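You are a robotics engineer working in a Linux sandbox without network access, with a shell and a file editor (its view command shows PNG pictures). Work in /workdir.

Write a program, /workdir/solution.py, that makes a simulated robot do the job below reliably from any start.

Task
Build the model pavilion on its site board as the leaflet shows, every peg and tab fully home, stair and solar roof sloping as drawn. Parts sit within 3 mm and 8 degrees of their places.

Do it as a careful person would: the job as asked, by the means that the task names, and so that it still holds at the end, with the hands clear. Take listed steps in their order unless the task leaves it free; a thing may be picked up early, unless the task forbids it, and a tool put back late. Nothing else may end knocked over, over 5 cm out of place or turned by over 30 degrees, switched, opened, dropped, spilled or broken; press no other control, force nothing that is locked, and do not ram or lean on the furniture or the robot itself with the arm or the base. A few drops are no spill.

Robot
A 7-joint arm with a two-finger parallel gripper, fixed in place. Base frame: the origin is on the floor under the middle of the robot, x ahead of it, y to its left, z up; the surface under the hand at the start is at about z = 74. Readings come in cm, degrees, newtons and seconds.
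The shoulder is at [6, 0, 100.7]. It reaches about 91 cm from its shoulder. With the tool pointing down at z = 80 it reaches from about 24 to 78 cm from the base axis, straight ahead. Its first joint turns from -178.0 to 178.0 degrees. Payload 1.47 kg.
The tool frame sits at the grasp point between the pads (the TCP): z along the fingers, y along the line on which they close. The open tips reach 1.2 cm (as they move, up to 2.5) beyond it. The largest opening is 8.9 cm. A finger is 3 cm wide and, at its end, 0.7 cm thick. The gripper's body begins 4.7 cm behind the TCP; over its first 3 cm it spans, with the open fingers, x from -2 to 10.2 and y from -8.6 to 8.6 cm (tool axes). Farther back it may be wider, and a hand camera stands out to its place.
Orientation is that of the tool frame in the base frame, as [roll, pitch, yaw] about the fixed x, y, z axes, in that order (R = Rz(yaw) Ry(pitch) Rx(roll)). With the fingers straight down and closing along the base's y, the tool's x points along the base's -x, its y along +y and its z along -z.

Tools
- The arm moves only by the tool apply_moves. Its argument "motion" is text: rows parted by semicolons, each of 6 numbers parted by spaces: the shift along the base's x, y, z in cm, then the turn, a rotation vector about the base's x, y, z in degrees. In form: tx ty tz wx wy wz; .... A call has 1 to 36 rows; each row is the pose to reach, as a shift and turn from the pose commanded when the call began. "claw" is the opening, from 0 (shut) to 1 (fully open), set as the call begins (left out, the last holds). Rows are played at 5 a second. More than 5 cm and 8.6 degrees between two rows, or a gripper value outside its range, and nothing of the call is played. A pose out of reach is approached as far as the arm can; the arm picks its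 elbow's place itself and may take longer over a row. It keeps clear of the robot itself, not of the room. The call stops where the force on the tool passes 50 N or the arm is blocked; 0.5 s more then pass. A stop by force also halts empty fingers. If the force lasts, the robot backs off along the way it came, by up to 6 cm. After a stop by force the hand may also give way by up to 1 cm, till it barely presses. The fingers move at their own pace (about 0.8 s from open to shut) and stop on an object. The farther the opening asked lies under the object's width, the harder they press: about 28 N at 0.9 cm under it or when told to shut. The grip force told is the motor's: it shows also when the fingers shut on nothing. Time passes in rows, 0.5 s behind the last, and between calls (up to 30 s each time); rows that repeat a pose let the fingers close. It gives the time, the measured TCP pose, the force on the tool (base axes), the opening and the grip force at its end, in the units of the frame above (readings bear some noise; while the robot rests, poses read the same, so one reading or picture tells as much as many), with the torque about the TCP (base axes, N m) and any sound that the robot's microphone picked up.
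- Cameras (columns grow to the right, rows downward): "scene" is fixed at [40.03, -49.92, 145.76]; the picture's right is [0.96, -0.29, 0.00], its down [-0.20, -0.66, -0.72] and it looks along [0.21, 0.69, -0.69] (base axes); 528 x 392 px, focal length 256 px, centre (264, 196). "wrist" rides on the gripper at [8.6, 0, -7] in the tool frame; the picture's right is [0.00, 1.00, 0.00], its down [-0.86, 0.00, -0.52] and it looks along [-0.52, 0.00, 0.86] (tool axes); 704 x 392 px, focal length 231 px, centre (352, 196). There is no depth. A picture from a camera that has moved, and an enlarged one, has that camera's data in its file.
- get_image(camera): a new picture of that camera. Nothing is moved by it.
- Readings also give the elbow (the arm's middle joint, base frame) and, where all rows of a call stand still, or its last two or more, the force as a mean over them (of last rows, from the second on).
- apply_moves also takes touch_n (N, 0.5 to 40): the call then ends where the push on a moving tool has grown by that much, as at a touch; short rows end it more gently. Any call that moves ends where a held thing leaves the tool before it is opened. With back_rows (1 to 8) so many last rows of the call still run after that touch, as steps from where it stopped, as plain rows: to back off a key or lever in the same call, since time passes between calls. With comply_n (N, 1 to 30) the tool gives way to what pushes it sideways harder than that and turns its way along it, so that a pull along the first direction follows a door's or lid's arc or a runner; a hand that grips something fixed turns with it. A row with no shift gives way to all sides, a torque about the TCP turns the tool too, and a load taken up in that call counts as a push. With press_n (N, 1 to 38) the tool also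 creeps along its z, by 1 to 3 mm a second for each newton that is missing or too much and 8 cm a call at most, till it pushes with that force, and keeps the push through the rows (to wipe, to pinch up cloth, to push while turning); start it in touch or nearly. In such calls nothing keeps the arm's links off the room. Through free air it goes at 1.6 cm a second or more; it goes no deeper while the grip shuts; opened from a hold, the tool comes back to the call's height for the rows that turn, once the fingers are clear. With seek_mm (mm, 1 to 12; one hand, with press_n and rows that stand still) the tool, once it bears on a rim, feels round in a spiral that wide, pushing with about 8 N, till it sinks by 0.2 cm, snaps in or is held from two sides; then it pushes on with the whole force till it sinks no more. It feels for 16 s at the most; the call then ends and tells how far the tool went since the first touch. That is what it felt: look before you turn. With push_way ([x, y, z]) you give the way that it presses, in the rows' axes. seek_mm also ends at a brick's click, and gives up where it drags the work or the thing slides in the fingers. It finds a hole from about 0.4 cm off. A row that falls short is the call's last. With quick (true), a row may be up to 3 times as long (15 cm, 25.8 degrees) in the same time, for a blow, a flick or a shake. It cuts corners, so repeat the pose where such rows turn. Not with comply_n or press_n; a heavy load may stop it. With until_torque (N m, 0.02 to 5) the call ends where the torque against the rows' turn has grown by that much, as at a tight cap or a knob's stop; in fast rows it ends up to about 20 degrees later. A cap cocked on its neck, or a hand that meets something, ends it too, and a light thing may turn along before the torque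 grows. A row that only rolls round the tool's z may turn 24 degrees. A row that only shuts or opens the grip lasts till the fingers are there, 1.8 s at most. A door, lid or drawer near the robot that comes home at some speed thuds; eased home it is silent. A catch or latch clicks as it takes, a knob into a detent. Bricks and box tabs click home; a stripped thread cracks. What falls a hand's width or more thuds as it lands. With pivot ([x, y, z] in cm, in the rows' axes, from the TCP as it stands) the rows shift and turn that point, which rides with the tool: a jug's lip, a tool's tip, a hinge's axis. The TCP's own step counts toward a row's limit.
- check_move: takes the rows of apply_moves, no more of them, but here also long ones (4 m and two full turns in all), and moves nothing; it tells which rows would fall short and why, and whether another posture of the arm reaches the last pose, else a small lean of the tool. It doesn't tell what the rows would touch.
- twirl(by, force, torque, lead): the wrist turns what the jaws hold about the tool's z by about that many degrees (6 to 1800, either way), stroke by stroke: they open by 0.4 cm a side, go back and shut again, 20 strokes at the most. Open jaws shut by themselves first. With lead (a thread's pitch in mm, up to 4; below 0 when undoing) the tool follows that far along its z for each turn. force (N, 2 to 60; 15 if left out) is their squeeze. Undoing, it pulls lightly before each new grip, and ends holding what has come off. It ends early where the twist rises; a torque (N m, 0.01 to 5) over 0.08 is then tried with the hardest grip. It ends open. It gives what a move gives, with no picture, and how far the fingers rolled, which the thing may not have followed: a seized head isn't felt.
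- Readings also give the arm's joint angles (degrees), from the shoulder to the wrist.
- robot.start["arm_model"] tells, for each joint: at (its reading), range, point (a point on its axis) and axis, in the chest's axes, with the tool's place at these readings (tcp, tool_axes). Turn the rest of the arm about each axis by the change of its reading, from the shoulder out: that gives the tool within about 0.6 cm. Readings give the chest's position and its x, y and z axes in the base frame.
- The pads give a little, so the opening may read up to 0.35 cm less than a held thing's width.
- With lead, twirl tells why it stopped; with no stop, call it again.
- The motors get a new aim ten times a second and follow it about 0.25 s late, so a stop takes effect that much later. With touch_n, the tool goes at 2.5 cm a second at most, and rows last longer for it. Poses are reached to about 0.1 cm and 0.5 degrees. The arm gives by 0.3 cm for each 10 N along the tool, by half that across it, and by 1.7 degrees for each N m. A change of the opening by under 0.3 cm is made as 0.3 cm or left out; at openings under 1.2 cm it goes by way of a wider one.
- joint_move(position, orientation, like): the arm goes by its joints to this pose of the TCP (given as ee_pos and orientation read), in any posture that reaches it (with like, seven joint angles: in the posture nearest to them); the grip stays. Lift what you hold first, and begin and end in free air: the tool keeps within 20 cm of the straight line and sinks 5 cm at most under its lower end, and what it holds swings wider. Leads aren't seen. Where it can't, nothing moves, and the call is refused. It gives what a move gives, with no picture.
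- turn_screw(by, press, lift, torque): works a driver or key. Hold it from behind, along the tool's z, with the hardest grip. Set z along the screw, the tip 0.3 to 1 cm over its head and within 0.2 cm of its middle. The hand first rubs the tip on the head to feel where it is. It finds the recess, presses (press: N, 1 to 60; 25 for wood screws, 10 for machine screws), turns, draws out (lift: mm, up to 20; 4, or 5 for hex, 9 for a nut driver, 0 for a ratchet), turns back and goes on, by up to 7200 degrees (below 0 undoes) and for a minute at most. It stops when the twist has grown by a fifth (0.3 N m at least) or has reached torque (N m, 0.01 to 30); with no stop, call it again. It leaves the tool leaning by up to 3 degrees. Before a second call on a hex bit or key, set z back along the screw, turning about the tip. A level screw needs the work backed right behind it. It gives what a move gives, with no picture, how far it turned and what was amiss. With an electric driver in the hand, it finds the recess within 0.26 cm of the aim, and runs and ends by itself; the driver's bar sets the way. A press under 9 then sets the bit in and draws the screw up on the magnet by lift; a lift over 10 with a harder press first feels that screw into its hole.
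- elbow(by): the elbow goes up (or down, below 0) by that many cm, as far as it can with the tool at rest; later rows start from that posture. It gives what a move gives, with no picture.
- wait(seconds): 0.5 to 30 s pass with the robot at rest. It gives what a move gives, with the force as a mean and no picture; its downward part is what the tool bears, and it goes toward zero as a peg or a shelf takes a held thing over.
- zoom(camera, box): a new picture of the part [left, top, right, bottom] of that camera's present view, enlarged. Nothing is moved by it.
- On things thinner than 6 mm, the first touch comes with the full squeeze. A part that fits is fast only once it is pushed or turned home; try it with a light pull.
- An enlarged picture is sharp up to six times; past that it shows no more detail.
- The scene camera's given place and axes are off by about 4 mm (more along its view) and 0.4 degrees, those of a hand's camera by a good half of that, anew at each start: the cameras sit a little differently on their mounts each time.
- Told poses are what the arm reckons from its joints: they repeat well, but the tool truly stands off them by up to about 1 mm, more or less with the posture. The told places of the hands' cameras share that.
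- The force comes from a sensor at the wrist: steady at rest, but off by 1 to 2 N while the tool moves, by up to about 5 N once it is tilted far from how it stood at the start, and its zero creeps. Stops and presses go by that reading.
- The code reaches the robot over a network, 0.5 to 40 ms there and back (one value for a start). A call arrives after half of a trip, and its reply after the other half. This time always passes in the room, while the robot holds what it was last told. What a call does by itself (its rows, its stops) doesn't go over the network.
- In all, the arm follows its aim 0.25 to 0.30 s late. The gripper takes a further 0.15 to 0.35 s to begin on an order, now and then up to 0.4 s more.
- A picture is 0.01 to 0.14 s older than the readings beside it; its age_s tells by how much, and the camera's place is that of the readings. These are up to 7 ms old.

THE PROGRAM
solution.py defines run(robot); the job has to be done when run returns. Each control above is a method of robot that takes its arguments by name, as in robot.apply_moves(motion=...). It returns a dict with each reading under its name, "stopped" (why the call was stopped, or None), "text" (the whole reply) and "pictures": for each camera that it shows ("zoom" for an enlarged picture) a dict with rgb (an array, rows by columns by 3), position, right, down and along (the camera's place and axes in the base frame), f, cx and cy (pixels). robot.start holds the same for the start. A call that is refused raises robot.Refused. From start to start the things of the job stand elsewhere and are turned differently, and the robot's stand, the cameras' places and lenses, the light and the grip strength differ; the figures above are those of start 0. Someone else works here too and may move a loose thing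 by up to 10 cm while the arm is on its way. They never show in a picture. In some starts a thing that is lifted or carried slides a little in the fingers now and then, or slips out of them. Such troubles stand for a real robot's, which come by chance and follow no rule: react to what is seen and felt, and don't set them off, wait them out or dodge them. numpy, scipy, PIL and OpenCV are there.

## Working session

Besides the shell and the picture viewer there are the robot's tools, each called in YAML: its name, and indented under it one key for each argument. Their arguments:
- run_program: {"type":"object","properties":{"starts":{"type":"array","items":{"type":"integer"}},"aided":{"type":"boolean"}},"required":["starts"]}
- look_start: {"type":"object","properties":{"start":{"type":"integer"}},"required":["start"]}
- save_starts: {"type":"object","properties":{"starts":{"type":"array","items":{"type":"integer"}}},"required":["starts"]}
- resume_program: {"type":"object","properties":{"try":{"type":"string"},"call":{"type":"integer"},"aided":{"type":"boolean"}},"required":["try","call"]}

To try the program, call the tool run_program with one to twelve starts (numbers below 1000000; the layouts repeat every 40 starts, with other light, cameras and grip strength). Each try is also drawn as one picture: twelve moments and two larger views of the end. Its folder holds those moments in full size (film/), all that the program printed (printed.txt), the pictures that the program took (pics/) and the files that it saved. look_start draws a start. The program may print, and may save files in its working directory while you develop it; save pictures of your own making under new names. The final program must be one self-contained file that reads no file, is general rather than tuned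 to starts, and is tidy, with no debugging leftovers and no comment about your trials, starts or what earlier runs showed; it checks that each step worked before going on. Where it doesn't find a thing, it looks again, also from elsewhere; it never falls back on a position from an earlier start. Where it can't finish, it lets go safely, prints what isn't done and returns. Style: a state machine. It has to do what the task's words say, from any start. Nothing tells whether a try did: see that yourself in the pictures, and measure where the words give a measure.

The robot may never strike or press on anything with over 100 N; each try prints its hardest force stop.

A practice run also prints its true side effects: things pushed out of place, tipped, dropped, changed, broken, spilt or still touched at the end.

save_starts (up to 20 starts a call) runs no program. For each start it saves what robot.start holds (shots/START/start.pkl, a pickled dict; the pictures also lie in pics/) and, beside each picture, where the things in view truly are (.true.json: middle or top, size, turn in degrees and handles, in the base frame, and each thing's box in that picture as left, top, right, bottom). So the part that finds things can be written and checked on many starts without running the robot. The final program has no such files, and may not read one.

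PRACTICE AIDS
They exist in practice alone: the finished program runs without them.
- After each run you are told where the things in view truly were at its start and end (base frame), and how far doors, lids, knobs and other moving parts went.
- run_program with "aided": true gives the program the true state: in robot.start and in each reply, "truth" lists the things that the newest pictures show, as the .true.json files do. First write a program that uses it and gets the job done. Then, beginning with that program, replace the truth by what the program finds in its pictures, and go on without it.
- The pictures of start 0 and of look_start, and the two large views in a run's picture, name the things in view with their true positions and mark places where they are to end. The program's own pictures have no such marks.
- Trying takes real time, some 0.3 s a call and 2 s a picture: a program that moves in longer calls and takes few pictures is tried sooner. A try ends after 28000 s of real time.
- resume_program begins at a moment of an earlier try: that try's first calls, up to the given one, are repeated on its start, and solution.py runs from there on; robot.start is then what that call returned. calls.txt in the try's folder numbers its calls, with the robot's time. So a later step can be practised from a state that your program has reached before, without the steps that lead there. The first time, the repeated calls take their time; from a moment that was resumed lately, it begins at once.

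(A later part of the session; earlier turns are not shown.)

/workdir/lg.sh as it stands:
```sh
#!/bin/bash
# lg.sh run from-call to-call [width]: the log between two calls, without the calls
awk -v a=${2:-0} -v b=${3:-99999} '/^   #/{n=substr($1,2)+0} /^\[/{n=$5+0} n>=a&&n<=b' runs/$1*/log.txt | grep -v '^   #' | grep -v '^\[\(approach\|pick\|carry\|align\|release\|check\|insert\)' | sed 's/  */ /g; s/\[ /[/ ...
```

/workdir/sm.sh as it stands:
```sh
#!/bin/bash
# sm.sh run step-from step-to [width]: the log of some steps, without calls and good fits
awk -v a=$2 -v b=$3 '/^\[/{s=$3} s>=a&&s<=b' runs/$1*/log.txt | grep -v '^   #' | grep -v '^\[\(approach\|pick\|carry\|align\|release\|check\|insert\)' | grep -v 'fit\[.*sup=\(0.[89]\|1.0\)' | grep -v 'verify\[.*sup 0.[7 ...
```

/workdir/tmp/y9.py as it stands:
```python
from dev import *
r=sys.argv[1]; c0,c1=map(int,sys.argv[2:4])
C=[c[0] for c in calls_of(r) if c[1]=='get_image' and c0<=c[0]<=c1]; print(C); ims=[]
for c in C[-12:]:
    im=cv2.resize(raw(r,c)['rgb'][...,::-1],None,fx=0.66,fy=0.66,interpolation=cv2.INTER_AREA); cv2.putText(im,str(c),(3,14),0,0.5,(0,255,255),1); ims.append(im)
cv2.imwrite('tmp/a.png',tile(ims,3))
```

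```bash
cd /workdir && python3 tmp/y9.py 029_start5 836 1062; cat src/e_find.py
```

```text
[838, 845, 852, 859, 868, 871, 889, 892, 934, 1015, 1021, 1025, 1032, 1039, 1046, 1050, 1060]

# ---------------------------------------------------------------- finding things
LIKELY, SURE = 0.9, 1.35     # merits of a find: its share of fitting colour plus its share of fitting edges
CLEAR = 0.62                 # the least share of fitting edges of a thing that is there
STILL = np.array([0.15, 0.15, 0.1, 1.5, 1.5, 2.0])      # spread for a thing that was measured before


def dropped(points, eye, z):
    """Where the lines from the eye through the points meet that height."""
    return eye + (points - eye) * (z - eye[2]) / np.minimum(points[:, 2:] - eye[2], -0.5)


def loose_spread(kind, leaning):
    """How far a pose that came from colours alone may be off."""
    large = kind.shape.radius > 7
    lean = (4.0 if large else 7.0) if leaning else (0.5 if large else 4.0)
    return np.array([0.3, 0.3, 0.4 if leaning else 0.15, lean, lean, min(8.0, 30 / kind.shape.radius)])


def unlike(things, degrees, count):
    """The first so many of the things that are turned from each other by more than that."""
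    found = []
    for thing in things:
        if len(found) < count and all(apart(thing.kind, thing.T, other.T)[1] > degrees for other in found):
            found.append(thing)
    return found


class Table:
    """The table's top: its height and its outline as far as it was seen."""

    def __init__(self, z, pictures, corner):
        self.z = z
        wood = np.max([p.flatten(p.map('table') * p.unhidden, np.r_[corner, z], 1.0, (240, 240)) for p in pictures], 0)
        wood = cv2.morphologyEx((wood > 0.6).astype(np.uint8), cv2.MORPH_OPEN, np.ones((3, 3)))
        wood = cv2.morphologyEx(cv2.morphologyEx(wood, cv2.MORPH_CLOSE, np.ones((5, 5))), cv2.MORPH_OPEN, np.ones((6, 6)))
        patches = sorted(cv2.findContours(wood, cv2.RETR_EXTERNAL, cv2.CHAIN_APPROX_SIMPLE)[0], key=cv2.contourArea)
        large = [p for p in patches if cv2.contourArea(p) > 0.3 * cv2.contourArea(patches[-1])]
        self.outline = (cv2.convexHull(np.vstack(large))[:, 0] + 0.5 + corner).astype(np.float32)

    def inside(self, point):
        """How far the point lies inside the outline."""
        return cv2.pointPolygonTest(self.outline, (float(point[0]), float(point[1])), True)

    def places(self, shoulder):
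        """Points spread over the part of the top that the arm can reach."""
        points = [np.r_[shoulder[:2] + radius * turn(Z, bearing)[:2, 0], self.z]
                  for bearing in range(-90, 91, 30) for radius in (32, 62)]
        return [p for p in points if self.inside(p) > 0]

    def covers(self, picture, height=0.0):
        """The pixels that show the top, or what stands on it up to that height and juts out by half as much."""
        rim = np.vstack([along_edge(a, b, 3) for a, b in zip(self.outline, np.roll(self.outline, 1, 0))] + [self.outline])
        rim = (np.insert(rim, 2, self.z, axis=1)[:, None] + box(height, height, (0, height))).reshape(-1, 3)
        ahead = apply(inv(picture.T), rim)[:, 2] > 1
        canvas = np.zeros(picture.size[::-1], np.uint8)
        cv2.fillConvexPoly(canvas, cv2.convexHull(picture.project(rim[ahead]).astype(np.int32)), 1)
        return canvas > 0


class Finder:
    """Looks in some pictures for things that the known ones don't account for. phantoms: finds that proved false."""

    def __init__(self, pictures, table, known, phantoms=()):
        self.pictures, self.table, self.known, self.phantoms = pictures, table, list(known), phantoms
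        self.flats = [t for t in known if t.kind in FLAT_KINDS and tilt_of(t.T) < 5]
        self.seen = {p: p.unhidden & table.covers(p, 5) for p in pictures}
        self.open = {p: self.unclaimed(p) for p in pictures}

    def unclaimed(self, picture):
        """The pixels of a colour that neither a known thing nor the floor has there, or among edges that none has."""
        colours, edges = reduce(np.logical_or, map(picture.claim, self.known), np.zeros((2, *picture.size[::-1]), bool))
        colours = colours | ~self.table.covers(picture) & (np.maximum(picture.map('pale'), picture.map('grey')) > 0.2)
        strange = picture.edges & self.seen[picture] & colours & ~edges
        gap = 3.4 * picture.f / max(picture.eye[2] - self.table.z - 2, 12)
        return self.seen[picture] & (~colours | bridged(strange, gap) & ~edges)

    def ground(self, points):
        """The height of the table, or of the highest flat thing, under each point."""
        z = np.full(len(points), self.table.z)
        for thing in self.flats:
            low, high = thing.kind.shape.blocks[0]
            local = apply(inv(thing.T), points)
            over = ((local > low) & (local < high))[:, :2].all(1)
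            z = np.where(over, np.maximum(z, thing.T[2, 3] + high[2]), z)
        return z

    def strike(self, picture, uv, over):
        """Where the pixel's ray first comes that near to the ground."""
        levels = sorted([t.T[2, 3] + t.kind.shape.blocks[0, 1, 2] for t in self.flats] + [self.table.z], reverse=True)
        points = np.array([picture.cast(uv, z + over) for z in levels])
        return points[np.argmax(self.ground(points) > np.array(levels) - 0.01)]

    def spots(self, kind, colour):
        """Places where patches of that colour lie which may belong to the kind, the likeliest first."""
        extent = np.sort(np.ptp(kind.shape.points, axis=0))
        over = min(extent[1], np.ptp(kind.shape.points[:, 2])) / 2
        found = []
        for picture in self.pictures:
            patch = ((picture.map(colour) > 0.5) & self.open[picture]).astype(np.uint8)
            scale = picture.f / (picture.eye[2] - self.table.z - over)
            gap, sliver = (max(2, int(cm * scale)) for cm in (min(0.13 * kind.shape.radius, 0.7), 0.25))
            patch = cv2.morphologyEx(patch, cv2.MORPH_CLOSE, np.ones((gap, gap)))
            patch = cv2.morphologyEx(patch, cv2.MORPH_OPEN, np.ones((sliver + 1, sliver + 1)))
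            _, _, stats, centres = cv2.connectedComponentsWithStats(patch)
            for area, centre in zip(stats[1:, cv2.CC_STAT_AREA], centres[1:]):
                spot = self.strike(picture, centre, over)
                share = area / picture.scale(spot) ** 2 / (extent[1] * extent[2] * 0.7)
                if 0.08 < share < 8 and self.table.inside(spot) > -3:
                    found.append((min(share, 1 / share), spot))
        spots, near = [], 0.5 * kind.shape.radius + 1
        votes = [sum(v for v, other in found if np.linalg.norm(spot - other) < near) + vote for vote, spot in found]
        for i in np.argsort(votes)[::-1]:
            if all(np.linalg.norm(found[i][1] - other) > near for other in spots):
                spots.append(found[i][1])
        return spots

    def match(self, things, spot, slide):
        """Slides each thing by up to that far to where its colours fit best: (gain, share that fits, thing)."""
        kind = things[0].kind
        palette, cell = kind.shape.palette, kind.shape.radius / 18
        inner, slide = 30, int(slide / cell)
        outer = 2 * (inner + slide)
        corner = spot - np.array([1, 1, 0]) * outer / 2 * cell
        views = []
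        showing = [p for p in self.pictures if p.shows(spot, -kind.shape.radius * p.scale(spot) / 2)]
        for picture in sorted(showing, key=lambda p: np.linalg.norm(p.eye - spot))[:4]:
            maps = {c: picture.flatten(picture.map(c), corner, cell, (outer, outer)) for c in palette + [kind.colour]}
            maps[kind.colour] = cv2.morphologyEx(maps[kind.colour], cv2.MORPH_CLOSE, np.ones((3, 3)))
            seen, unclaimed = (picture.flatten(m[picture].astype(np.uint8), corner, cell, (outer, outer)).astype(np.float32)
                               for m in (self.seen, self.open))
            mine = np.max(list(maps.values()), 0)
            layers = [np.clip((4 * maps[c] + 2 * mine) / 3 - 1, -1 if c == kind.colour else -0.25, 1) * (c in COLOURS)
                      for c in palette] + [-maps[kind.colour]]
            views.append((picture.eye, [layer * unclaimed for layer in layers] + [seen]))
        found = []
        for thing in things if views else ():
            gain, area, whole = 0, 0, 1
            for eye, layers in views:
                canvas = paint(thing, eye, lambda p: (dropped(p, eye, spot[2]) - spot)[:, :2] / cell + inner, (2 * inner,) * 2)
                masks = [canvas == n + 1 for n in range(len(palette))] + [grown(canvas, 4) & (canvas == 0), canvas > 0]
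                sums = [cv2.matchTemplate(layer, mask.astype(np.float32), cv2.TM_CCORR) for layer, mask in zip(layers, masks)]
                gain, area, whole = gain + sum(sums[:-1]), area + sums[-1], max(whole, masks[-1].sum())
            row, column = np.unravel_index(np.argmax(gain), gain.shape)
            slid = Thing(kind, shifted(thing.T, np.array([column - slide, row - slide, 0]) * cell))
            found.append((float(gain[row, column]), float(gain[row, column] / max(area[row, column], 0.5 * whole)), slid))
        return sorted(found, key=lambda f: -f[0])

    def merit(self, thing):
        """How well a fitted thing suits the pictures; colour can't make up for edges that are missing."""
        colour = sum(share for _, share, _ in self.match([thing], thing.middle, 0))
        return thing.support + colour - 5 * max(CLEAR - thing.support, 0)

    def guesses(self, kind, spot):
        """The kind resting at the spot in every way; over a flat thing also with its peg sunk in."""
        step, ground = 15 if kind.shape.radius < 7 else 7.5, self.ground(spot[None])[0]
        ways = [(R, ground) for R, _ in kind.rests]
        if kind.shape.radius > 12:
            ways = [(np.eye(3), self.table.z)]
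        elif ground > self.table.z:
            ways.append((np.eye(3), ground - PEG))
        for R, z in ways:
            period = 360 if abs(R[2, 2]) < 0.999 else 360 / kind.turns if kind.turns else 1
            for yaw in np.arange(0, period, step):
                yield Thing(kind, kind.resting(turn(Z, yaw) @ R, *spot[:2], z))

    def leaning(self, matches):
        """Matches in any attitude, as of a thing that leans on another, bred from the given ones."""
        rng, kind = np.random.default_rng(0), matches[0][2].kind
        for degrees in (25, 15, 8, 4):
            tries, best = [], [thing for _, _, thing in matches[:60]]
            for parent in (best[:3] + unlike(best, 40, 4)) * 12:
                R = Rotation.from_rotvec(np.radians(rng.normal(0, degrees, 3))).as_matrix() @ parent.T[:3, :3]
                T = kind.resting(R, *parent.middle[:2], 0)
                points = apply(T, kind.shape.cloud)
                tries.append(Thing(kind, shifted(T, Z * (self.ground(points) - points[:, 2]).max())))
            matches = sorted(matches + self.match(tries, matches[0][2].middle, 1.0), key=lambda m: -m[0])
        return matches

    def possible(self, thing):
        """Whether the thing is on the table and takes no known thing's room."""
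        shape = thing.kind.shape
        inner = apply(thing.T, shape.middle + 0.7 * (shape.cloud - shape.middle))
        taken = np.any([other.kind.shape.depth(apply(inv(other.T), inner)) > 0.1 for other in self.known], 0)
        return self.table.inside(thing.middle) > -2 and taken.mean() < 0.12

    def haunts(self, thing):
        """Whether this is a weak find where one of its kind has proved false before."""
        near = (np.linalg.norm(t.middle - thing.middle) < 1.5 * t.kind.shape.radius for t in self.phantoms if t.kind is thing.kind)
        return thing.support < 0.78 and any(near)

    def best_of(self, fitted):
        """The thing that best suits the pictures and accounts for most edges, and its merit."""
        most = max([t.edges for t in fitted], default=0) + 1
        return max([(t, self.merit(t)) for t in fitted], default=(None, 0.0),
                   key=lambda r: r[1] + (r[0].support - 0.4) * r[0].edges / most + 0.08 * (tilt_of(r[0].T) < 20))

    def refined(self, matches, leaning):
        """The best of the unlike matches, fitted."""
        good = (t for gain, share, t in matches[:80] if share > 0.1 and gain > 0.7 * matches[0][0] and self.possible(t))
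        return [fit(t, self.pictures, self.known, loose_spread(t.kind, leaning)) for t in unlike(good, 25, 6)]

    def at(self, kind, spot):
        """The best thing of that kind near the spot and its merit."""
        matches = self.match(list(self.guesses(kind, spot)), spot, 0.7 * kind.shape.radius + 1.2)
        fitted = self.refined(matches, False)
        best, merit = self.best_of(fitted)
        if (merit < LIKELY or best.support < 0.8) and kind.shape.radius < 12 and matches and matches[0][1] > 0.2:
            best, merit = self.best_of(fitted + self.refined(self.leaning(matches), True))
        if best is None or best.support < 0.45 or kind.shape.radius > 12:
            return best, merit
        best = max(best, fit(best, self.pictures, self.known, loose_spread(kind, True)), key=lambda t: t.support)
        return self.confirm(best, 0.0)

    def likeliest(self, thing, margin):
        """The thing, or a lookalike turn of it for which the pictures show more edges, by that many cm."""
        rivals = [Thing(thing.kind, thing.T @ T) for T in thing.kind.lookalikes]
        rivals = [fit(t, self.pictures, self.known, STILL) for t in rivals
                  if apply(t.T, t.kind.shape.points)[:, 2].min() > self.table.z - 0.3 and self.possible(t)]
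        leads = [(evidence(t, thing, self.pictures, self.known) - evidence(thing, t, self.pictures, self.known), t)
                 for t in rivals if t.support > thing.support - 0.25]
        return max([(margin, thing)] + leads, key=lambda lead: lead[0])[1]

    def confirm(self, thing, margin=1.5):
        """The thing measured anew, and its merit."""
        thing = self.likeliest(fit(thing, self.pictures, self.known, STILL), margin)
        return thing, self.merit(thing)

    def find(self, kind):
        """The best thing of that kind and its merit."""
        best = None, 0.0
        for colour in dict.fromkeys([kind.colour, kind.shape.palette[0]]):
            for spot in self.spots(kind, colour)[:6] if best[1] < LIKELY else ():
                thing, merit = self.at(kind, spot)
                if merit > best[1] and not self.haunts(thing):
                    best = thing, merit
                if best[1] > SURE:
                    break
        return best


def find_leaflet(pictures, table, shoulder):
    """The leaflet, a pale sheet that stands on the table and faces the robot, or None."""
    layers = {p: ((p.map('paper') - 2 * p.map('table') + 0.3) * p.unhidden, (p.map('table') - p.map('paper')) * p.unhidden)
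              for p in pictures}

    def rim(inward):
        points = [(x, inward) for x in np.linspace(-19, 19, 12)]
        points += [(side * (21 - inward), up) for side in (1, -1) for up in np.linspace(1.5, 16, 6)]
        return np.array(points) @ [X, SHEET_UP]

    def scores(places, margin):
        c, s = np.cos(np.radians(places[:, 2:])), np.sin(np.radians(places[:, 2:]))
        total = 0
        for i, probes in enumerate((np.vstack([rim(margin), rim(4 * margin)]), rim(-margin))):
            x, y, z = probes.T
            points = np.dstack([places[:, :1] + c * x - s * y, places[:, 1:2] + s * x + c * y, table.z + z + 0 * c])
            for picture in pictures:
                uv = (picture.project(points) - 0.5).astype(np.float32)
                total = total + cv2.remap(layers[picture][i], uv[..., 0], uv[..., 1], cv2.INTER_LINEAR).mean(1)
        return total

    low, high = table.outline.min(0), table.outline.max(0)
    places = np.array([(x, y, np.degrees(np.arctan2(y - shoulder[1], x - shoulder[0])) - 90 + aside)
                       for x in np.arange(low[0], high[0], 2.5) for y in np.arange(low[1], high[1], 2.5)
                       if table.inside((x, y)) > 0 for aside in range(-70, 71, 10)])
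    rng = np.random.default_rng(0)
    for margin in (2.0, 1.4, 0.8, 0.4, 0.25, 0.25):
        rated = np.concatenate([scores(chunk, margin) for chunk in np.array_split(places, len(places) // 4000 + 1)])
        best = places[np.argsort(-rated)[:20]]
        places = np.repeat(best, 60, 0) + rng.normal(size=(1200, 3)) * [0.7, 0.7, 2.2] * margin
    return Thing(LEAFLET, level(*best[0, :2], table.z, best[0, 2])) if rated.max() > 3 else None
```

View /workdir/tmp/a.png

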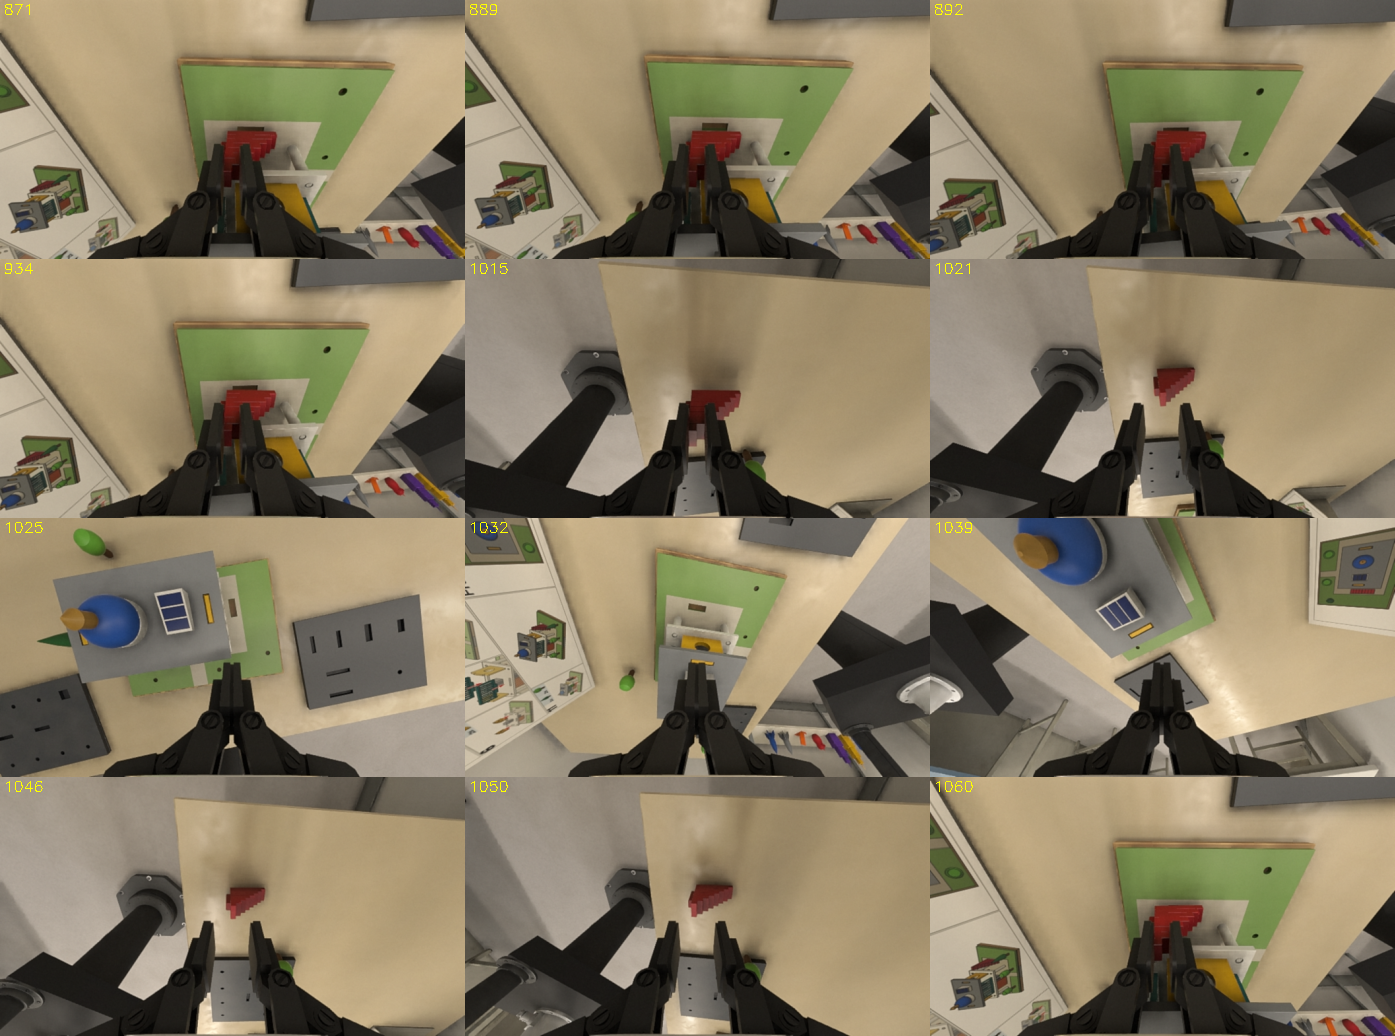

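```bash
cd /workdir && for f in runs/0[12]*/log.txt; do awk -v f=$(basename $(dirname $f)) '/grasp stair/{g=$0} /== seated stair/{gsub(/ +/," ",g); n=split($0,a,"calls "); print f, substr(g,14,110), "|", a[2]}' $f; done | cut -c1-170 | tail -50; ./sm.sh 029_start18 1 7 170 | grep -n "lay_" 
```

```text
018_start3 G [1.62 1.75 5.63] z [-0.26 0. -0.97] w 2.0999999999999996 costs 2.18 0.66 0.61 play 1.3 1.3 | 2 -> release
020_start1 G [1.62 1.75 5.63] z [-0.26 0. -0.97] w 2.1 costs 2.18 0.57 0.55 play 1.3 1.3 lean 15>15 seat | 2 -> release
020_start5 G [1.62 1.75 5.63] z [-0.26 0. -0.97] w 2.1 costs 2.18 0.31 0.94 play 1.3 1.3 lean 15>15 seat | 11 -> release
021_start0 G [1.62 1.75 5.63] z [-0.26 0. -0.97] w 2.1 costs 2.18 0.51 0.58 play 1.3 1.3 lean 13>15 seat | 2 -> release
022_start3 G [1.62 1.75 5.63] z [-0.26 0. -0.97] w 2.1 costs 2.18 0.66 0.43 play 1.3 1.3 lean 15>15 seat | 2 -> release
026_start11 G [2.48 1.75 5.21] z [-0.71 0. -0.71] w 2.1 costs 3.24 2.80 2.31 play 1.3 1.3 lean 45>45 seat | 2 -> release
027_start12 G [2.48 1.75 5.21] z [-0.71 0. -0.71] w 2.1 costs 3.24 2.74 2.32 play 1.3 1.3 lean 45>45 seat | 16 -> align
027_start12 G [2.48 1.75 5.21] z [-0.71 0. -0.71] w 2.1 costs 3.24 2.74 2.32 play 1.3 1.3 lean 45>45 seat | 2 -> release
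027_start13 G [1. 2.1 6.4] z [ 0. 0. -1.] w 1.4 costs 2.54 0.05 0.44 play 1.3 1.3 lean 0>0 seat | 2 -> release
027_start14 G [1.62 1.75 5.63] z [-0.26 0. -0.97] w 2.1 costs 2.18 0.45 0.63 play 1.3 1.3 lean 15>15 seat | 2 -> release
029_start17 G [2.47 1.4 4.57] z [-0.71 0. -0.71] w 2.8 costs 3.30 2.25 2.96 play 1.3 1.3 lean 45>45 seat | 2 -> release
029_start18 G [1. 2.1 6.4] z [ 0. 0. -1.] w 1.4 costs 2.54 0.00 0.34 play 1.3 1.3 lean 0>0 seat | 2 -> release
029_start19 G [1. 2.45 6.99] z [ 0. 0. -1.] w 0.7 costs 2.79 0.29 1.79 play 1.3 1.3 lean 0>0 seat | 16 -> align
029_start19 G [1. 2.45 6.99] z [ 0. 0. -1.] w 0.7 costs 2.79 0.29 1.79 play 1.3 1.3 lean 0>0 seat | 40 -> align
029_start19 G [1. 2.45 6.99] z [ 0. 0. -1.] w 0.7 costs 2.79 0.29 1.79 play 1.3 1.3 lean 0>0 seat | 76 -> set_aside
029_start19 G [1. 2.45 6.99] z [ 0. 0. -1.] w 0.7 costs 2.79 0.00 1.78 play 1.3 1.3 lean 0>0 seat | 16 -> align
029_start19 G [1. 2.45 6.99] z [ 0. 0. -1.] w 0.7 costs 2.79 0.00 1.78 play 1.3 1.3 lean 0>0 seat | 40 -> align
029_start19 G [1. 2.45 6.99] z [ 0. 0. -1.] w 0.7 costs 2.79 0.00 1.78 play 1.3 1.3 lean 0>0 seat | 60 -> recover
029_start5 G [1. 2.1 6.4] z [ 0. 0. -1.] w 1.4 costs 2.54 0.30 0.48 play 1.3 1.3 lean 7>0 seat | 16 -> align
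029_start5 G [1. 2.1 6.4] z [ 0. 0. -1.] w 1.4 costs 2.54 0.30 0.48 play 1.3 1.3 lean 7>0 seat | 40 -> align
029_start5 G [1. 2.1 6.4] z [ 0. 0. -1.] w 1.4 costs 2.54 0.30 0.48 play 1.3 1.3 lean 7>0 seat | 76 -> set_aside
029_start5 G [2.3 1.75 5.42] z [-0.5 0. -0.87] w 2.1 costs 3.01 6.40 1.16 play 1.3 1.3 lean 60>30 seat | 2 -> release
73:[lay_down] step 1 call 558 t=710 real=839
```

```bash
cd /workdir && cat src/d_see.py
```

```text
# ---------------------------------------------------------------- pictures
TABLE_RGB = np.array([180.0, 160.0, 125.0])
WARM = (-70, 150)
COLOURS = {     # ranges of hue, saturation and value, once the picture is balanced on the table
    'table': [((26, 52), (0.22, 0.48), (0.35, 2))],
    'cream': [((25, 70), (0.11, 0.27), (0.58, 2))],
    'white': [(WARM, (-1, 0.21), (0.55, 2))],
    'pale': [(WARM, (-1, 0.24), (0.3, 2))],
    'paper': [(WARM, (-1, 0.19), (0.5, 2))],
    'grey': [(WARM, (-1, 0.17), (0.3, 0.68)), (WARM, (-1, 0.3), (0.12, 0.5))],
    'dark': [(WARM, (-1, 0.22), (0.1, 0.5))],
    'red': [((-20, 9), (0.5, 2), (0.15, 2))],
    'orange': [((9, 27), (0.6, 2), (0.2, 2))],
    'brown': [((15, 42), (0.4, 0.8), (0.1, 0.52))],
    'gold': [((29, 52), (0.52, 2), (0.25, 2))],
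    'yellow': [((30, 55), (0.56, 2), (0.25, 2))],
    'green': [((65, 150), (0.28, 2), (0.1, 2))],
    'teal': [((150, 200), (0.2, 2), (0.12, 2))],
    'blue': [((200, 275), (0.09, 2), (0.12, 2))],
}
SOFTNESS = (5.0, 0.06, 0.08)
SWELL = 0.02    # by about this much a thing may look larger or smaller all round than its model


@dataclass(eq=False)
class Thing:
    """A thing at a pose. edges: how many points of its edges the last fit looked for; support: the share it found."""
    kind: Kind
    T: np.ndarray
    support: float = 0.0
    edges: float = 0.0

    @property
    def middle(self):
        return apply(self.T, self.kind.shape.middle)


def hsv_of(rgb):
    hsv = cv2.cvtColor(rgb.astype(np.float32) / 255, cv2.COLOR_RGB2HSV)
    hsv[..., 0] = np.where(hsv[..., 1] < 0.09, 40, wrap(hsv[..., 0] - 120) + 120)
    return hsv


def likeness(hsv, colour):
    """From 0 to 1: how well each pixel suits the colour."""
    inside = [np.minimum.reduce([np.minimum(hsv[..., i] - low, high - hsv[..., i]) / SOFTNESS[i]
                                 for i, (low, high) in enumerate(ranges)]) for ranges in COLOURS[colour]]
    return np.clip(np.maximum.reduce(inside) + 0.5, 0, 1).astype(np.float32)


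def faces_of(thing, eye):
    """The thing's coloured patches in the order of painting: the colour and points that span each."""
    shape, local = thing.kind.shape, apply(inv(thing.T), eye)
    solids = sorted(shape.solids, key=lambda s: -np.linalg.norm(np.clip(local, s.points.min(0), s.points.max(0)) - local))
    patches = []
    for solid in solids:
        patches.append((solid.colour, solid.points, True))
        patches += [(colour, outline, False) for colour, outline, normal in shape.marks_on[solid]
                    if normal @ (local - outline[0]) > 0]
    return [(colour, apply(thing.T, points), convex) for colour, points, convex in patches]


def paint(thing, eye, project, size):
    """A picture of the thing in which each pixel holds its colour's number in the thing's palette, from 1."""
    canvas = np.zeros(size[::-1], np.uint8)
    for colour, points, convex in faces_of(thing, eye):
        corners = np.clip((project(points) - 0.5) * 8, -1e6, 1e6).astype(np.int32)
        cv2.fillPoly(canvas, [cv2.convexHull(corners) if convex else corners], thing.kind.shape.palette.index(colour) + 1, shift=3)
    return canvas


def grown(mask, by):
    return cv2.dilate(mask.astype(np.uint8), cv2.getStructuringElement(cv2.MORPH_ELLIPSE, (2 * by + 1,) * 2)) > 0


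def bridged(mask, gap):
    """The mask with gaps of up to that many pixels filled."""
    near = cv2.distanceTransform((~mask).astype(np.uint8), cv2.DIST_L2, 5) < gap / 2
    return cv2.distanceTransform(near.astype(np.uint8), cv2.DIST_L2, 5) > gap / 2


def camera_of(raw):
    return pose(raw['position'], Rotation.from_matrix(np.c_[raw['right'], raw['down'], raw['along']]).as_matrix())


class Picture:
    """A picture of the hand's camera. mount: the camera's true pose in the frame that the robot tells for it."""

    def __init__(self, raw, tool, opening, mount):
        self.told = camera_of(raw)
        self.T = self.told @ mount
        self.f, self.centre = raw['f'], np.array([raw['cx'], raw['cy']])
        self.rgb = np.clip(raw['rgb'], 0, 255).astype(np.uint8)
        self.size = self.rgb.shape[1::-1]
        self.tool, self.opening = tool, opening
        self.claims = {}

    def remount(self, mount):
        self.T = self.told @ mount
        self.claims.clear()

    @property
    def eye(self):
        return self.T[:3, 3]

    def project(self, points, camera=None):
        local = apply(inv(self.T if camera is None else camera), points)
        return self.f * local[..., :2] / np.maximum(local[..., 2:], 0.3) + self.centre

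    def shows(self, points, border=0):
        uv = self.project(points)
        return ((uv > border) & (uv < np.array(self.size) - border)).all(-1)

    def scale(self, point):
        """Pixels to a cm at that point."""
        return self.f / max((point - self.eye) @ self.T[:3, 2], 1.0)

    def cast(self, uv, z):
        """Where the pixel's ray meets that height."""
        ray = self.T[:3, :3] @ np.r_[(np.asarray(uv) - self.centre) / self.f, 1]
        return self.eye + ray * (z - self.eye[2]) / min(ray[2], -0.05)

    def flatten(self, image, corner, cell, size):
        """The image as it falls on a level grid with that first corner, cell and size."""
        grid = corner + np.insert(np.dstack(np.meshgrid(*map(np.arange, size))) + 0.5, 2, 0, axis=2) * cell
        uv = (self.project(grid) - 0.5).astype(np.float32)
        return cv2.remap(image, uv[..., 0], uv[..., 1], cv2.INTER_LINEAR)

    @cached_property
    def fingers(self):
        return [Solid('black', apply(self.tool, box(*block.T))) for block in hand_blocks(self.opening)[:9]]

    @cached_property
    def unhidden(self):
        """The pixels that the hand leaves free."""
        canvas = np.zeros(self.size[::-1], np.uint8)
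        for solid in self.fingers:
            cv2.fillConvexPoly(canvas, cv2.convexHull(self.project(solid.points).astype(np.int32)), 1)
        return ~grown(canvas, int(self.f / 50))

    @cached_property
    def colours(self):
        rgb = cv2.GaussianBlur(self.rgb.astype(np.float32), (0, 0), 0.8)
        sample = rgb[::4, ::4]
        wood = sample[likeness(hsv_of(sample), 'table') > 0.6]
        if len(wood) > sample[..., 0].size / 25:
            rgb = rgb * TABLE_RGB / np.median(wood, 0)
        hsv = hsv_of(rgb)
        return {colour: (255 * likeness(hsv, colour)).astype(np.uint8) for colour in COLOURS}

    def map(self, colour):
        return self.colours.get(colour, np.zeros(self.size[::-1], np.uint8)) / np.float32(255)

    @cached_property
    def tones(self):
        """The picture on a scale that shows dark edges as well as bright ones."""
        return np.sqrt(self.rgb + np.float32(10)) * 16

    @cached_property
    def edges(self):
        """The pixels on sharp edges, which soft shadows don't have."""
        fine, coarse = (np.linalg.norm(np.gradient(cv2.GaussianBlur(self.tones, (0, 0), blur), axis=(0, 1)), axis=(0, 3))
                        for blur in (1.0, 3.0))
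        return fine - coarse > 1.2 + 2 * np.median(fine)

    def claim(self, thing):
        """Two masks: the pixels whose colour the thing accounts for, and those where it may show edges."""
        key = (thing.kind, thing.T.tobytes())
        if key not in self.claims:
            masks = np.zeros((2, *self.size[::-1]), bool)
            if self.shows(apply(thing.T, thing.kind.shape.cloud)).any():
                canvas = paint(thing, self.eye, self.project, self.size)
                slack = int(np.clip(0.3 * self.scale(thing.middle), 2, 8))
                for number, colour in enumerate(thing.kind.shape.palette, 1):
                    area = grown(canvas == number, slack)
                    masks[0] |= area if colour in ('paper', 'hole') else area & grown(self.map(colour) > 0.3, 1)
                    masks[1] |= area & grown(canvas != number, slack) if thing.kind in FLAT_KINDS else area
                if thing.kind in FLAT_KINDS:
                    lines = apply(thing.T, thing.kind.shape.outline(apply(inv(thing.T), self.eye))[:, 0])
                    dots = np.zeros(self.size, bool)
                    dots[tuple(self.project(lines[self.shows(lines)]).astype(int).T)] = True
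                    masks[1] |= grown(dots.T, slack)
            self.claims[key] = np.packbits(masks, axis=2)
        return np.unpackbits(self.claims[key], axis=2, count=self.size[0]) > 0


def mosaic(whole, quarters):
    """One picture of twice the size from enlarged quarters, each brought to the whole picture's exposure."""
    h, w = whole['rgb'].shape[:2]
    parts = [whole['rgb'][y:y + h // 2, x:x + w // 2] for y in (0, h // 2) for x in (0, w // 2)]
    tiles = [cv2.resize(q['rgb'], (w, h)) * (part.mean((0, 1)) / q['rgb'].mean((0, 1))) for q, part in zip(quarters, parts)]
    rgb = np.vstack([np.hstack(tiles[:2]), np.hstack(tiles[2:])])
    return dict(whole, rgb=rgb, f=2 * whole['f'], cx=2 * whole['cx'], cy=2 * whole['cy'])


# ---------------------------------------------------------------- fitting edges
class Trace:
    """The edges that a thing should show in a picture, and the picture's contrast across each of them."""

    def __init__(self, thing, picture, others, reach):
        samples = thing.kind.shape.outline(apply(inv(thing.T), picture.eye)) @ thing.T[:3, :3].T
        points = samples[:, 0] + thing.T[:3, 3]
        keep = picture.shows(points, 6)
        for solid in picture.fingers:
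            keep &= ~solid.hides(points, picture.eye, 0.06)
        for other in others:
            keep[keep] = ~other.kind.shape.hides(apply(inv(other.T), points[keep]), apply(inv(other.T), picture.eye), -0.08)
        self.picture, self.points = picture, points[keep]
        self.outward = 0.7 * (samples[keep, 2] + samples[keep, 3])
        facing = np.einsum('ni,nki->nk', picture.eye - self.points, samples[keep, 2:])
        self.crease = (facing.min(1) > 0) & (facing[:, 0] != facing[:, 1])
        self.scale = picture.scale(thing.middle)
        self.uv = picture.project(self.points)
        edges = np.linalg.norm(samples[keep, 1], axis=1)
        along = picture.project(self.points + 0.01 * samples[keep, 1] / edges[:, None]) - self.uv
        length = np.linalg.norm(along, axis=1) + 1e-9
        along /= length[:, None]
        self.weight = np.minimum(length / (0.01 * self.scale), 1)
        self.trust = self.weight * np.minimum(np.sqrt(8 * thing.kind.shape.spacing / edges), 1)   # a long edge errs as one
        self.across = along[:, ::-1] * [-1, 1]
        self.step = max(0.5, self.scale / 80)
        n = int(np.clip(reach * self.scale / self.step, 6, 120)) + 4
        self.shifts = np.arange(-n, n + 1) * self.step
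        self.contrast = np.zeros((len(self.points), len(self.shifts)))
        if len(self.points):
            line = self.uv[:, None] + self.across[:, None] * self.shifts[:, None] - 0.5
            strips = [(line + along[:, None] * self.step * k).astype(np.float32) for k in (-3, 0, 3)]
            tones = sum(cv2.remap(picture.tones, s[..., 0], s[..., 1], cv2.INTER_LINEAR, None, cv2.BORDER_REPLICATE)
                        for s in strips) / 3
            self.contrast = 2 * np.linalg.norm(gaussian_filter1d(tones, 1.8, axis=1, order=1), axis=2)

    def slopes(self, frame):
        """Pixels by which each edge moves for small shifts and turns of the thing in that frame, and as it swells."""
        arms = self.points - frame[:3, 3]
        moves = [np.broadcast_to(a, arms.shape) for a in frame[:3, :3].T] + [np.cross(a, arms) for a in frame[:3, :3].T]
        return np.stack([((self.picture.project(self.points + 1e-3 * m) - self.uv) * self.across).sum(1) / 1e-3
                         for m in moves + [self.outward]], 1)

    def peaks(self):
        """Where the contrast peaks, how clearly: from 0 to 1."""
        c = self.contrast
        return np.where((c >= np.roll(c, 1, 1)) & (c > np.roll(c, -1, 1)), np.clip((c - 1.2) / (c + 3), 0, 1), 0)

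    def nearest(self, width):
        """For each edge: the shift in pixels to the clearest peak within about that many cm, and its clearness."""
        peaks = self.peaks()
        near = np.exp(-0.5 * (self.shifts / max(width * self.scale, 1.2)) ** 2)
        rows = np.arange(len(peaks))
        k = np.clip((peaks * near).argmax(1), 1, len(self.shifts) - 2)
        before, top, after = (self.contrast[rows, k + i] for i in (-1, 0, 1))
        fine = np.clip(0.5 * (before - after) / np.minimum(before - 2 * top + after, -1e-9), -1, 1)
        return self.shifts[k] + fine * self.step, peaks[rows, k]

    @property
    def tolerance(self):
        return max(0.7, 0.025 * self.scale)


def moved(T, frame, d):
    return frame @ nudged(np.eye(4), d) @ inv(frame) @ T


def hunt(traces, frame, spread, centre):
    """The small move that lays most edges on peaks, by a random search that narrows down."""
    rng = np.random.default_rng(0)
    slopes = [t.slopes(frame)[:, :6] / t.step for t in traces]
    peaks = [t.peaks() * t.trust[:, None] for t in traces]
    mean, cover = np.zeros(6), np.diag(spread ** 2)
    for round_ in range(7):
        tries = np.vstack([mean, rng.multivariate_normal(mean, cover, 400)])
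        score = np.zeros(len(tries))
        for trace, J, peak in zip(traces, slopes, peaks):
            scatter = np.sqrt(np.mean(np.einsum('ni,ij,nj->n', J, cover, J)))
            blur = max(0.3 * scatter, trace.tolerance / trace.step)
            ridge = gaussian_filter1d(maximum_filter1d(peak, int(1.5 * blur) * 2 + 1, axis=1), 0.6 * blur, axis=1)
            index = np.clip(np.rint(J @ tries.T).astype(int) + peak.shape[1] // 2, 0, peak.shape[1] - 1)
            score += np.take_along_axis(ridge, index, 1).sum(0)
        score = score / sum(t.trust.sum() for t in traces) - 0.004 * (((tries - centre) / spread) ** 2).sum(1)
        best = tries[np.argsort(-score)[:24]]
        mean, cover = best[:8].mean(0), 1.2 * np.cov(best.T) + np.diag(spread ** 2) * 0.05 / 2 ** round_
    return mean


def fit(thing, pictures, others, spread, frame=None):
    """A copy of the thing with its pose fitted to the edges in the pictures.

    spread: how far off the pose may be, in cm along and degrees about the axes of the frame.
    """
    frame = pose(thing.middle) if frame is None else frame
    spread = np.r_[spread[:3], np.radians(spread[3:])]
    reach = 2.5 * max(spread[:3].max(), spread[3:].max() * thing.kind.shape.radius)
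    others = [o for o in others if o is not thing]
    d = np.zeros(6)
    for width in (None, None, 0.08, 0.05, 0.04):
        now = Thing(thing.kind, moved(thing.T, frame, d))
        here = shifted(frame, frame[:3, :3] @ d[:3])
        traces = [Trace(now, p, others, 3 * width if width else reach) for p in pictures]
        traces = [t for t in traces if len(t.points) > 8]
        if not traces:
            return Thing(thing.kind, thing.T)
        if width is None:
            d += hunt(traces, here, spread, -d)
            continue
        J = np.vstack([t.slopes(here) / t.tolerance for t in traces])
        found = [t.nearest(width) for t in traces]
        error = np.concatenate([shift / t.tolerance for t, (shift, _) in zip(traces, found)])
        trust = np.concatenate([t.trust for t in traces])
        clear = np.concatenate([np.minimum(2 * clearness, 1) for _, clearness in found])
        step, prior = np.zeros(7), np.r_[spread, SWELL] ** -2
        for _ in range(8):
            w = 0.5 * trust * clear / (1 + (error - J @ step) ** 2 / 2) ** 2
            step = np.linalg.solve(J.T @ (J * w[:, None]) + np.diag(prior), J.T @ (w * error) - np.r_[d, 0] * prior)
        d += step[:6]
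    faint = thing.kind is COLUMN    # white and round, it shows a soft outline and hardly a crease
    weight, crease = (np.concatenate(values) for values in zip(*[(t.weight, t.crease) for t in traces]))
    shown = clear * (np.abs(error - J @ step) < (2.0 if faint else 1.5))
    support = np.average(shown, weights=weight * np.where(faint & crease, 0.3 + 0.7 * shown, 1))
    return Thing(thing.kind, moved(thing.T, frame, d), float(support), float(weight.sum()))


def evidence(thing, rival, pictures, others):
    """The length of the thing's edges that the rival lacks and the pictures show, less that of those they don't show.

    A crease may well not show, so it counts little against the thing.
    """
    total, spacing = 0.0, thing.kind.shape.spacing
    for picture in pictures:
        mine, theirs = (Trace(t, picture, others, 0.12) for t in (thing, rival))
        if len(mine.points) and len(theirs.points):
            own = cdist(mine.uv, theirs.uv).min(1) > max(0.12, 0.7 * spacing) * mine.scale + 1
            shift, clearness = mine.nearest(0.04)
            found = np.minimum(2 * clearness, 1) * (np.abs(shift) < 2 * mine.tolerance)
            total += spacing * (own * mine.weight) @ (found - (1 - found) * np.where(mine.crease, 0.2, 1))
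    return total
```

```bash
cd /workdir && ./lg.sh 029_start18 470 600 170 | grep -v 'fit\[.*sup=\(0.[89]\|1.0\)'
```

```text
 verify[review] #479 roof sup 0.94 off [0.53 0.26]
 verify[review] #479 column sup 0.97 off [0.3 0.25]
 !! gone[find_parts] #479 column [36.08 29.28 77.98]
 find column: 1.73 [29.11 36.97 76.38] yaw 152 tilt 90 sup 0.93 1.1s
[choose] step 5 call 479 t=586 real=728
 grasp column G [-2.46 0. 0.2] z [0.87 0. 0.5] w 1.2 costs 1.96 2.57 6.41 play 1.3 1.3 lean 30>60 seat
 == seated column [0.08 -0.01 0.07] [-0.14 0.08 0.] in tool [0.02 -0.01 -0.11] calls 2 -> release
[choose] step 5 call 502 t=628 real=765
 grasp column G [-2.43 0. 4.63] z [0.71 0. -0.71] w 1.2 costs 2.39 2.67 2.83 play 1.3 1.3 lean 45>45 seat
 verify[approach] #510 column sup 0.97 off [0.28 0.2]
 !! made drop [22.35, 45.63, 86.42]
[recover] step 6 call 518 t=652 real=789
[search] step 6 call 520 t=663 real=790
 !! flipped[review_built] #541 orange wall tilt 1>179 lead 4.3
 find column: 1.72 [28.55 45.67 76.37] yaw 2 tilt 90 sup 0.93 0.8s
[choose] step 6 call 541 t=678 real=813
 grasp column G [2.46 0. 2.58] z [-0.97 0. 0.26] w 1.2 costs 1.93 0.55 0.51 play 1.3 1.3 lean 15>15 rest [50.73 43.21 74.58] [-1. -0. -0.]
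 verify[<genexpr>] #549 orange wall sup 0.71 off [0.07 1.23]
[lay_down] step 1 call 558 t=710 real=839
[choose] step 1 call 564 t=717 real=845
 grasp orange wall G [-1.4 0. -1.32] z [0.71 0. 0.71] w 0.6 costs 1.93 2.24 2.81 play 1.3 1.3 lean 45>45 rest [65.67 -6.46 76.38] [1. 0. -0.]
 !! gone[approach] #572 orange wall [25.15 32.66 78.28]
 fit[confirm] #572 orange wall: d=[-0.01 0.05 -0.01] r=[0.51 0.42 0.13] sup=0.60 n=1077 at [25.11 32.69 80.17] tilt 178.7
 !! flipped[confirm] #572 orange wall tilt 179>1 lead 8.0
[choose] step 1 call 572 t=755 real=903
 grasp column G [2.33 0. 3.34] z [-0.97 0. -0.26] w 1.2 costs 1.38 0.68 10.81 play 1.3 1.3 lean 15>75 seat
 == seated column [-0.02 0.02 0.07] [-0.41 -0.28 0.] in tool [0.06 0. -0.04] calls 2 -> release
[choose] step 6 call 595 t=793 real=936
 grasp upper floor G [1.15 0. 4.93] z [-0.5 0. -0.87] w 2.6 costs 0.66 1.54 1.41 play 1.3 1.3 lean 30>30 seat
```

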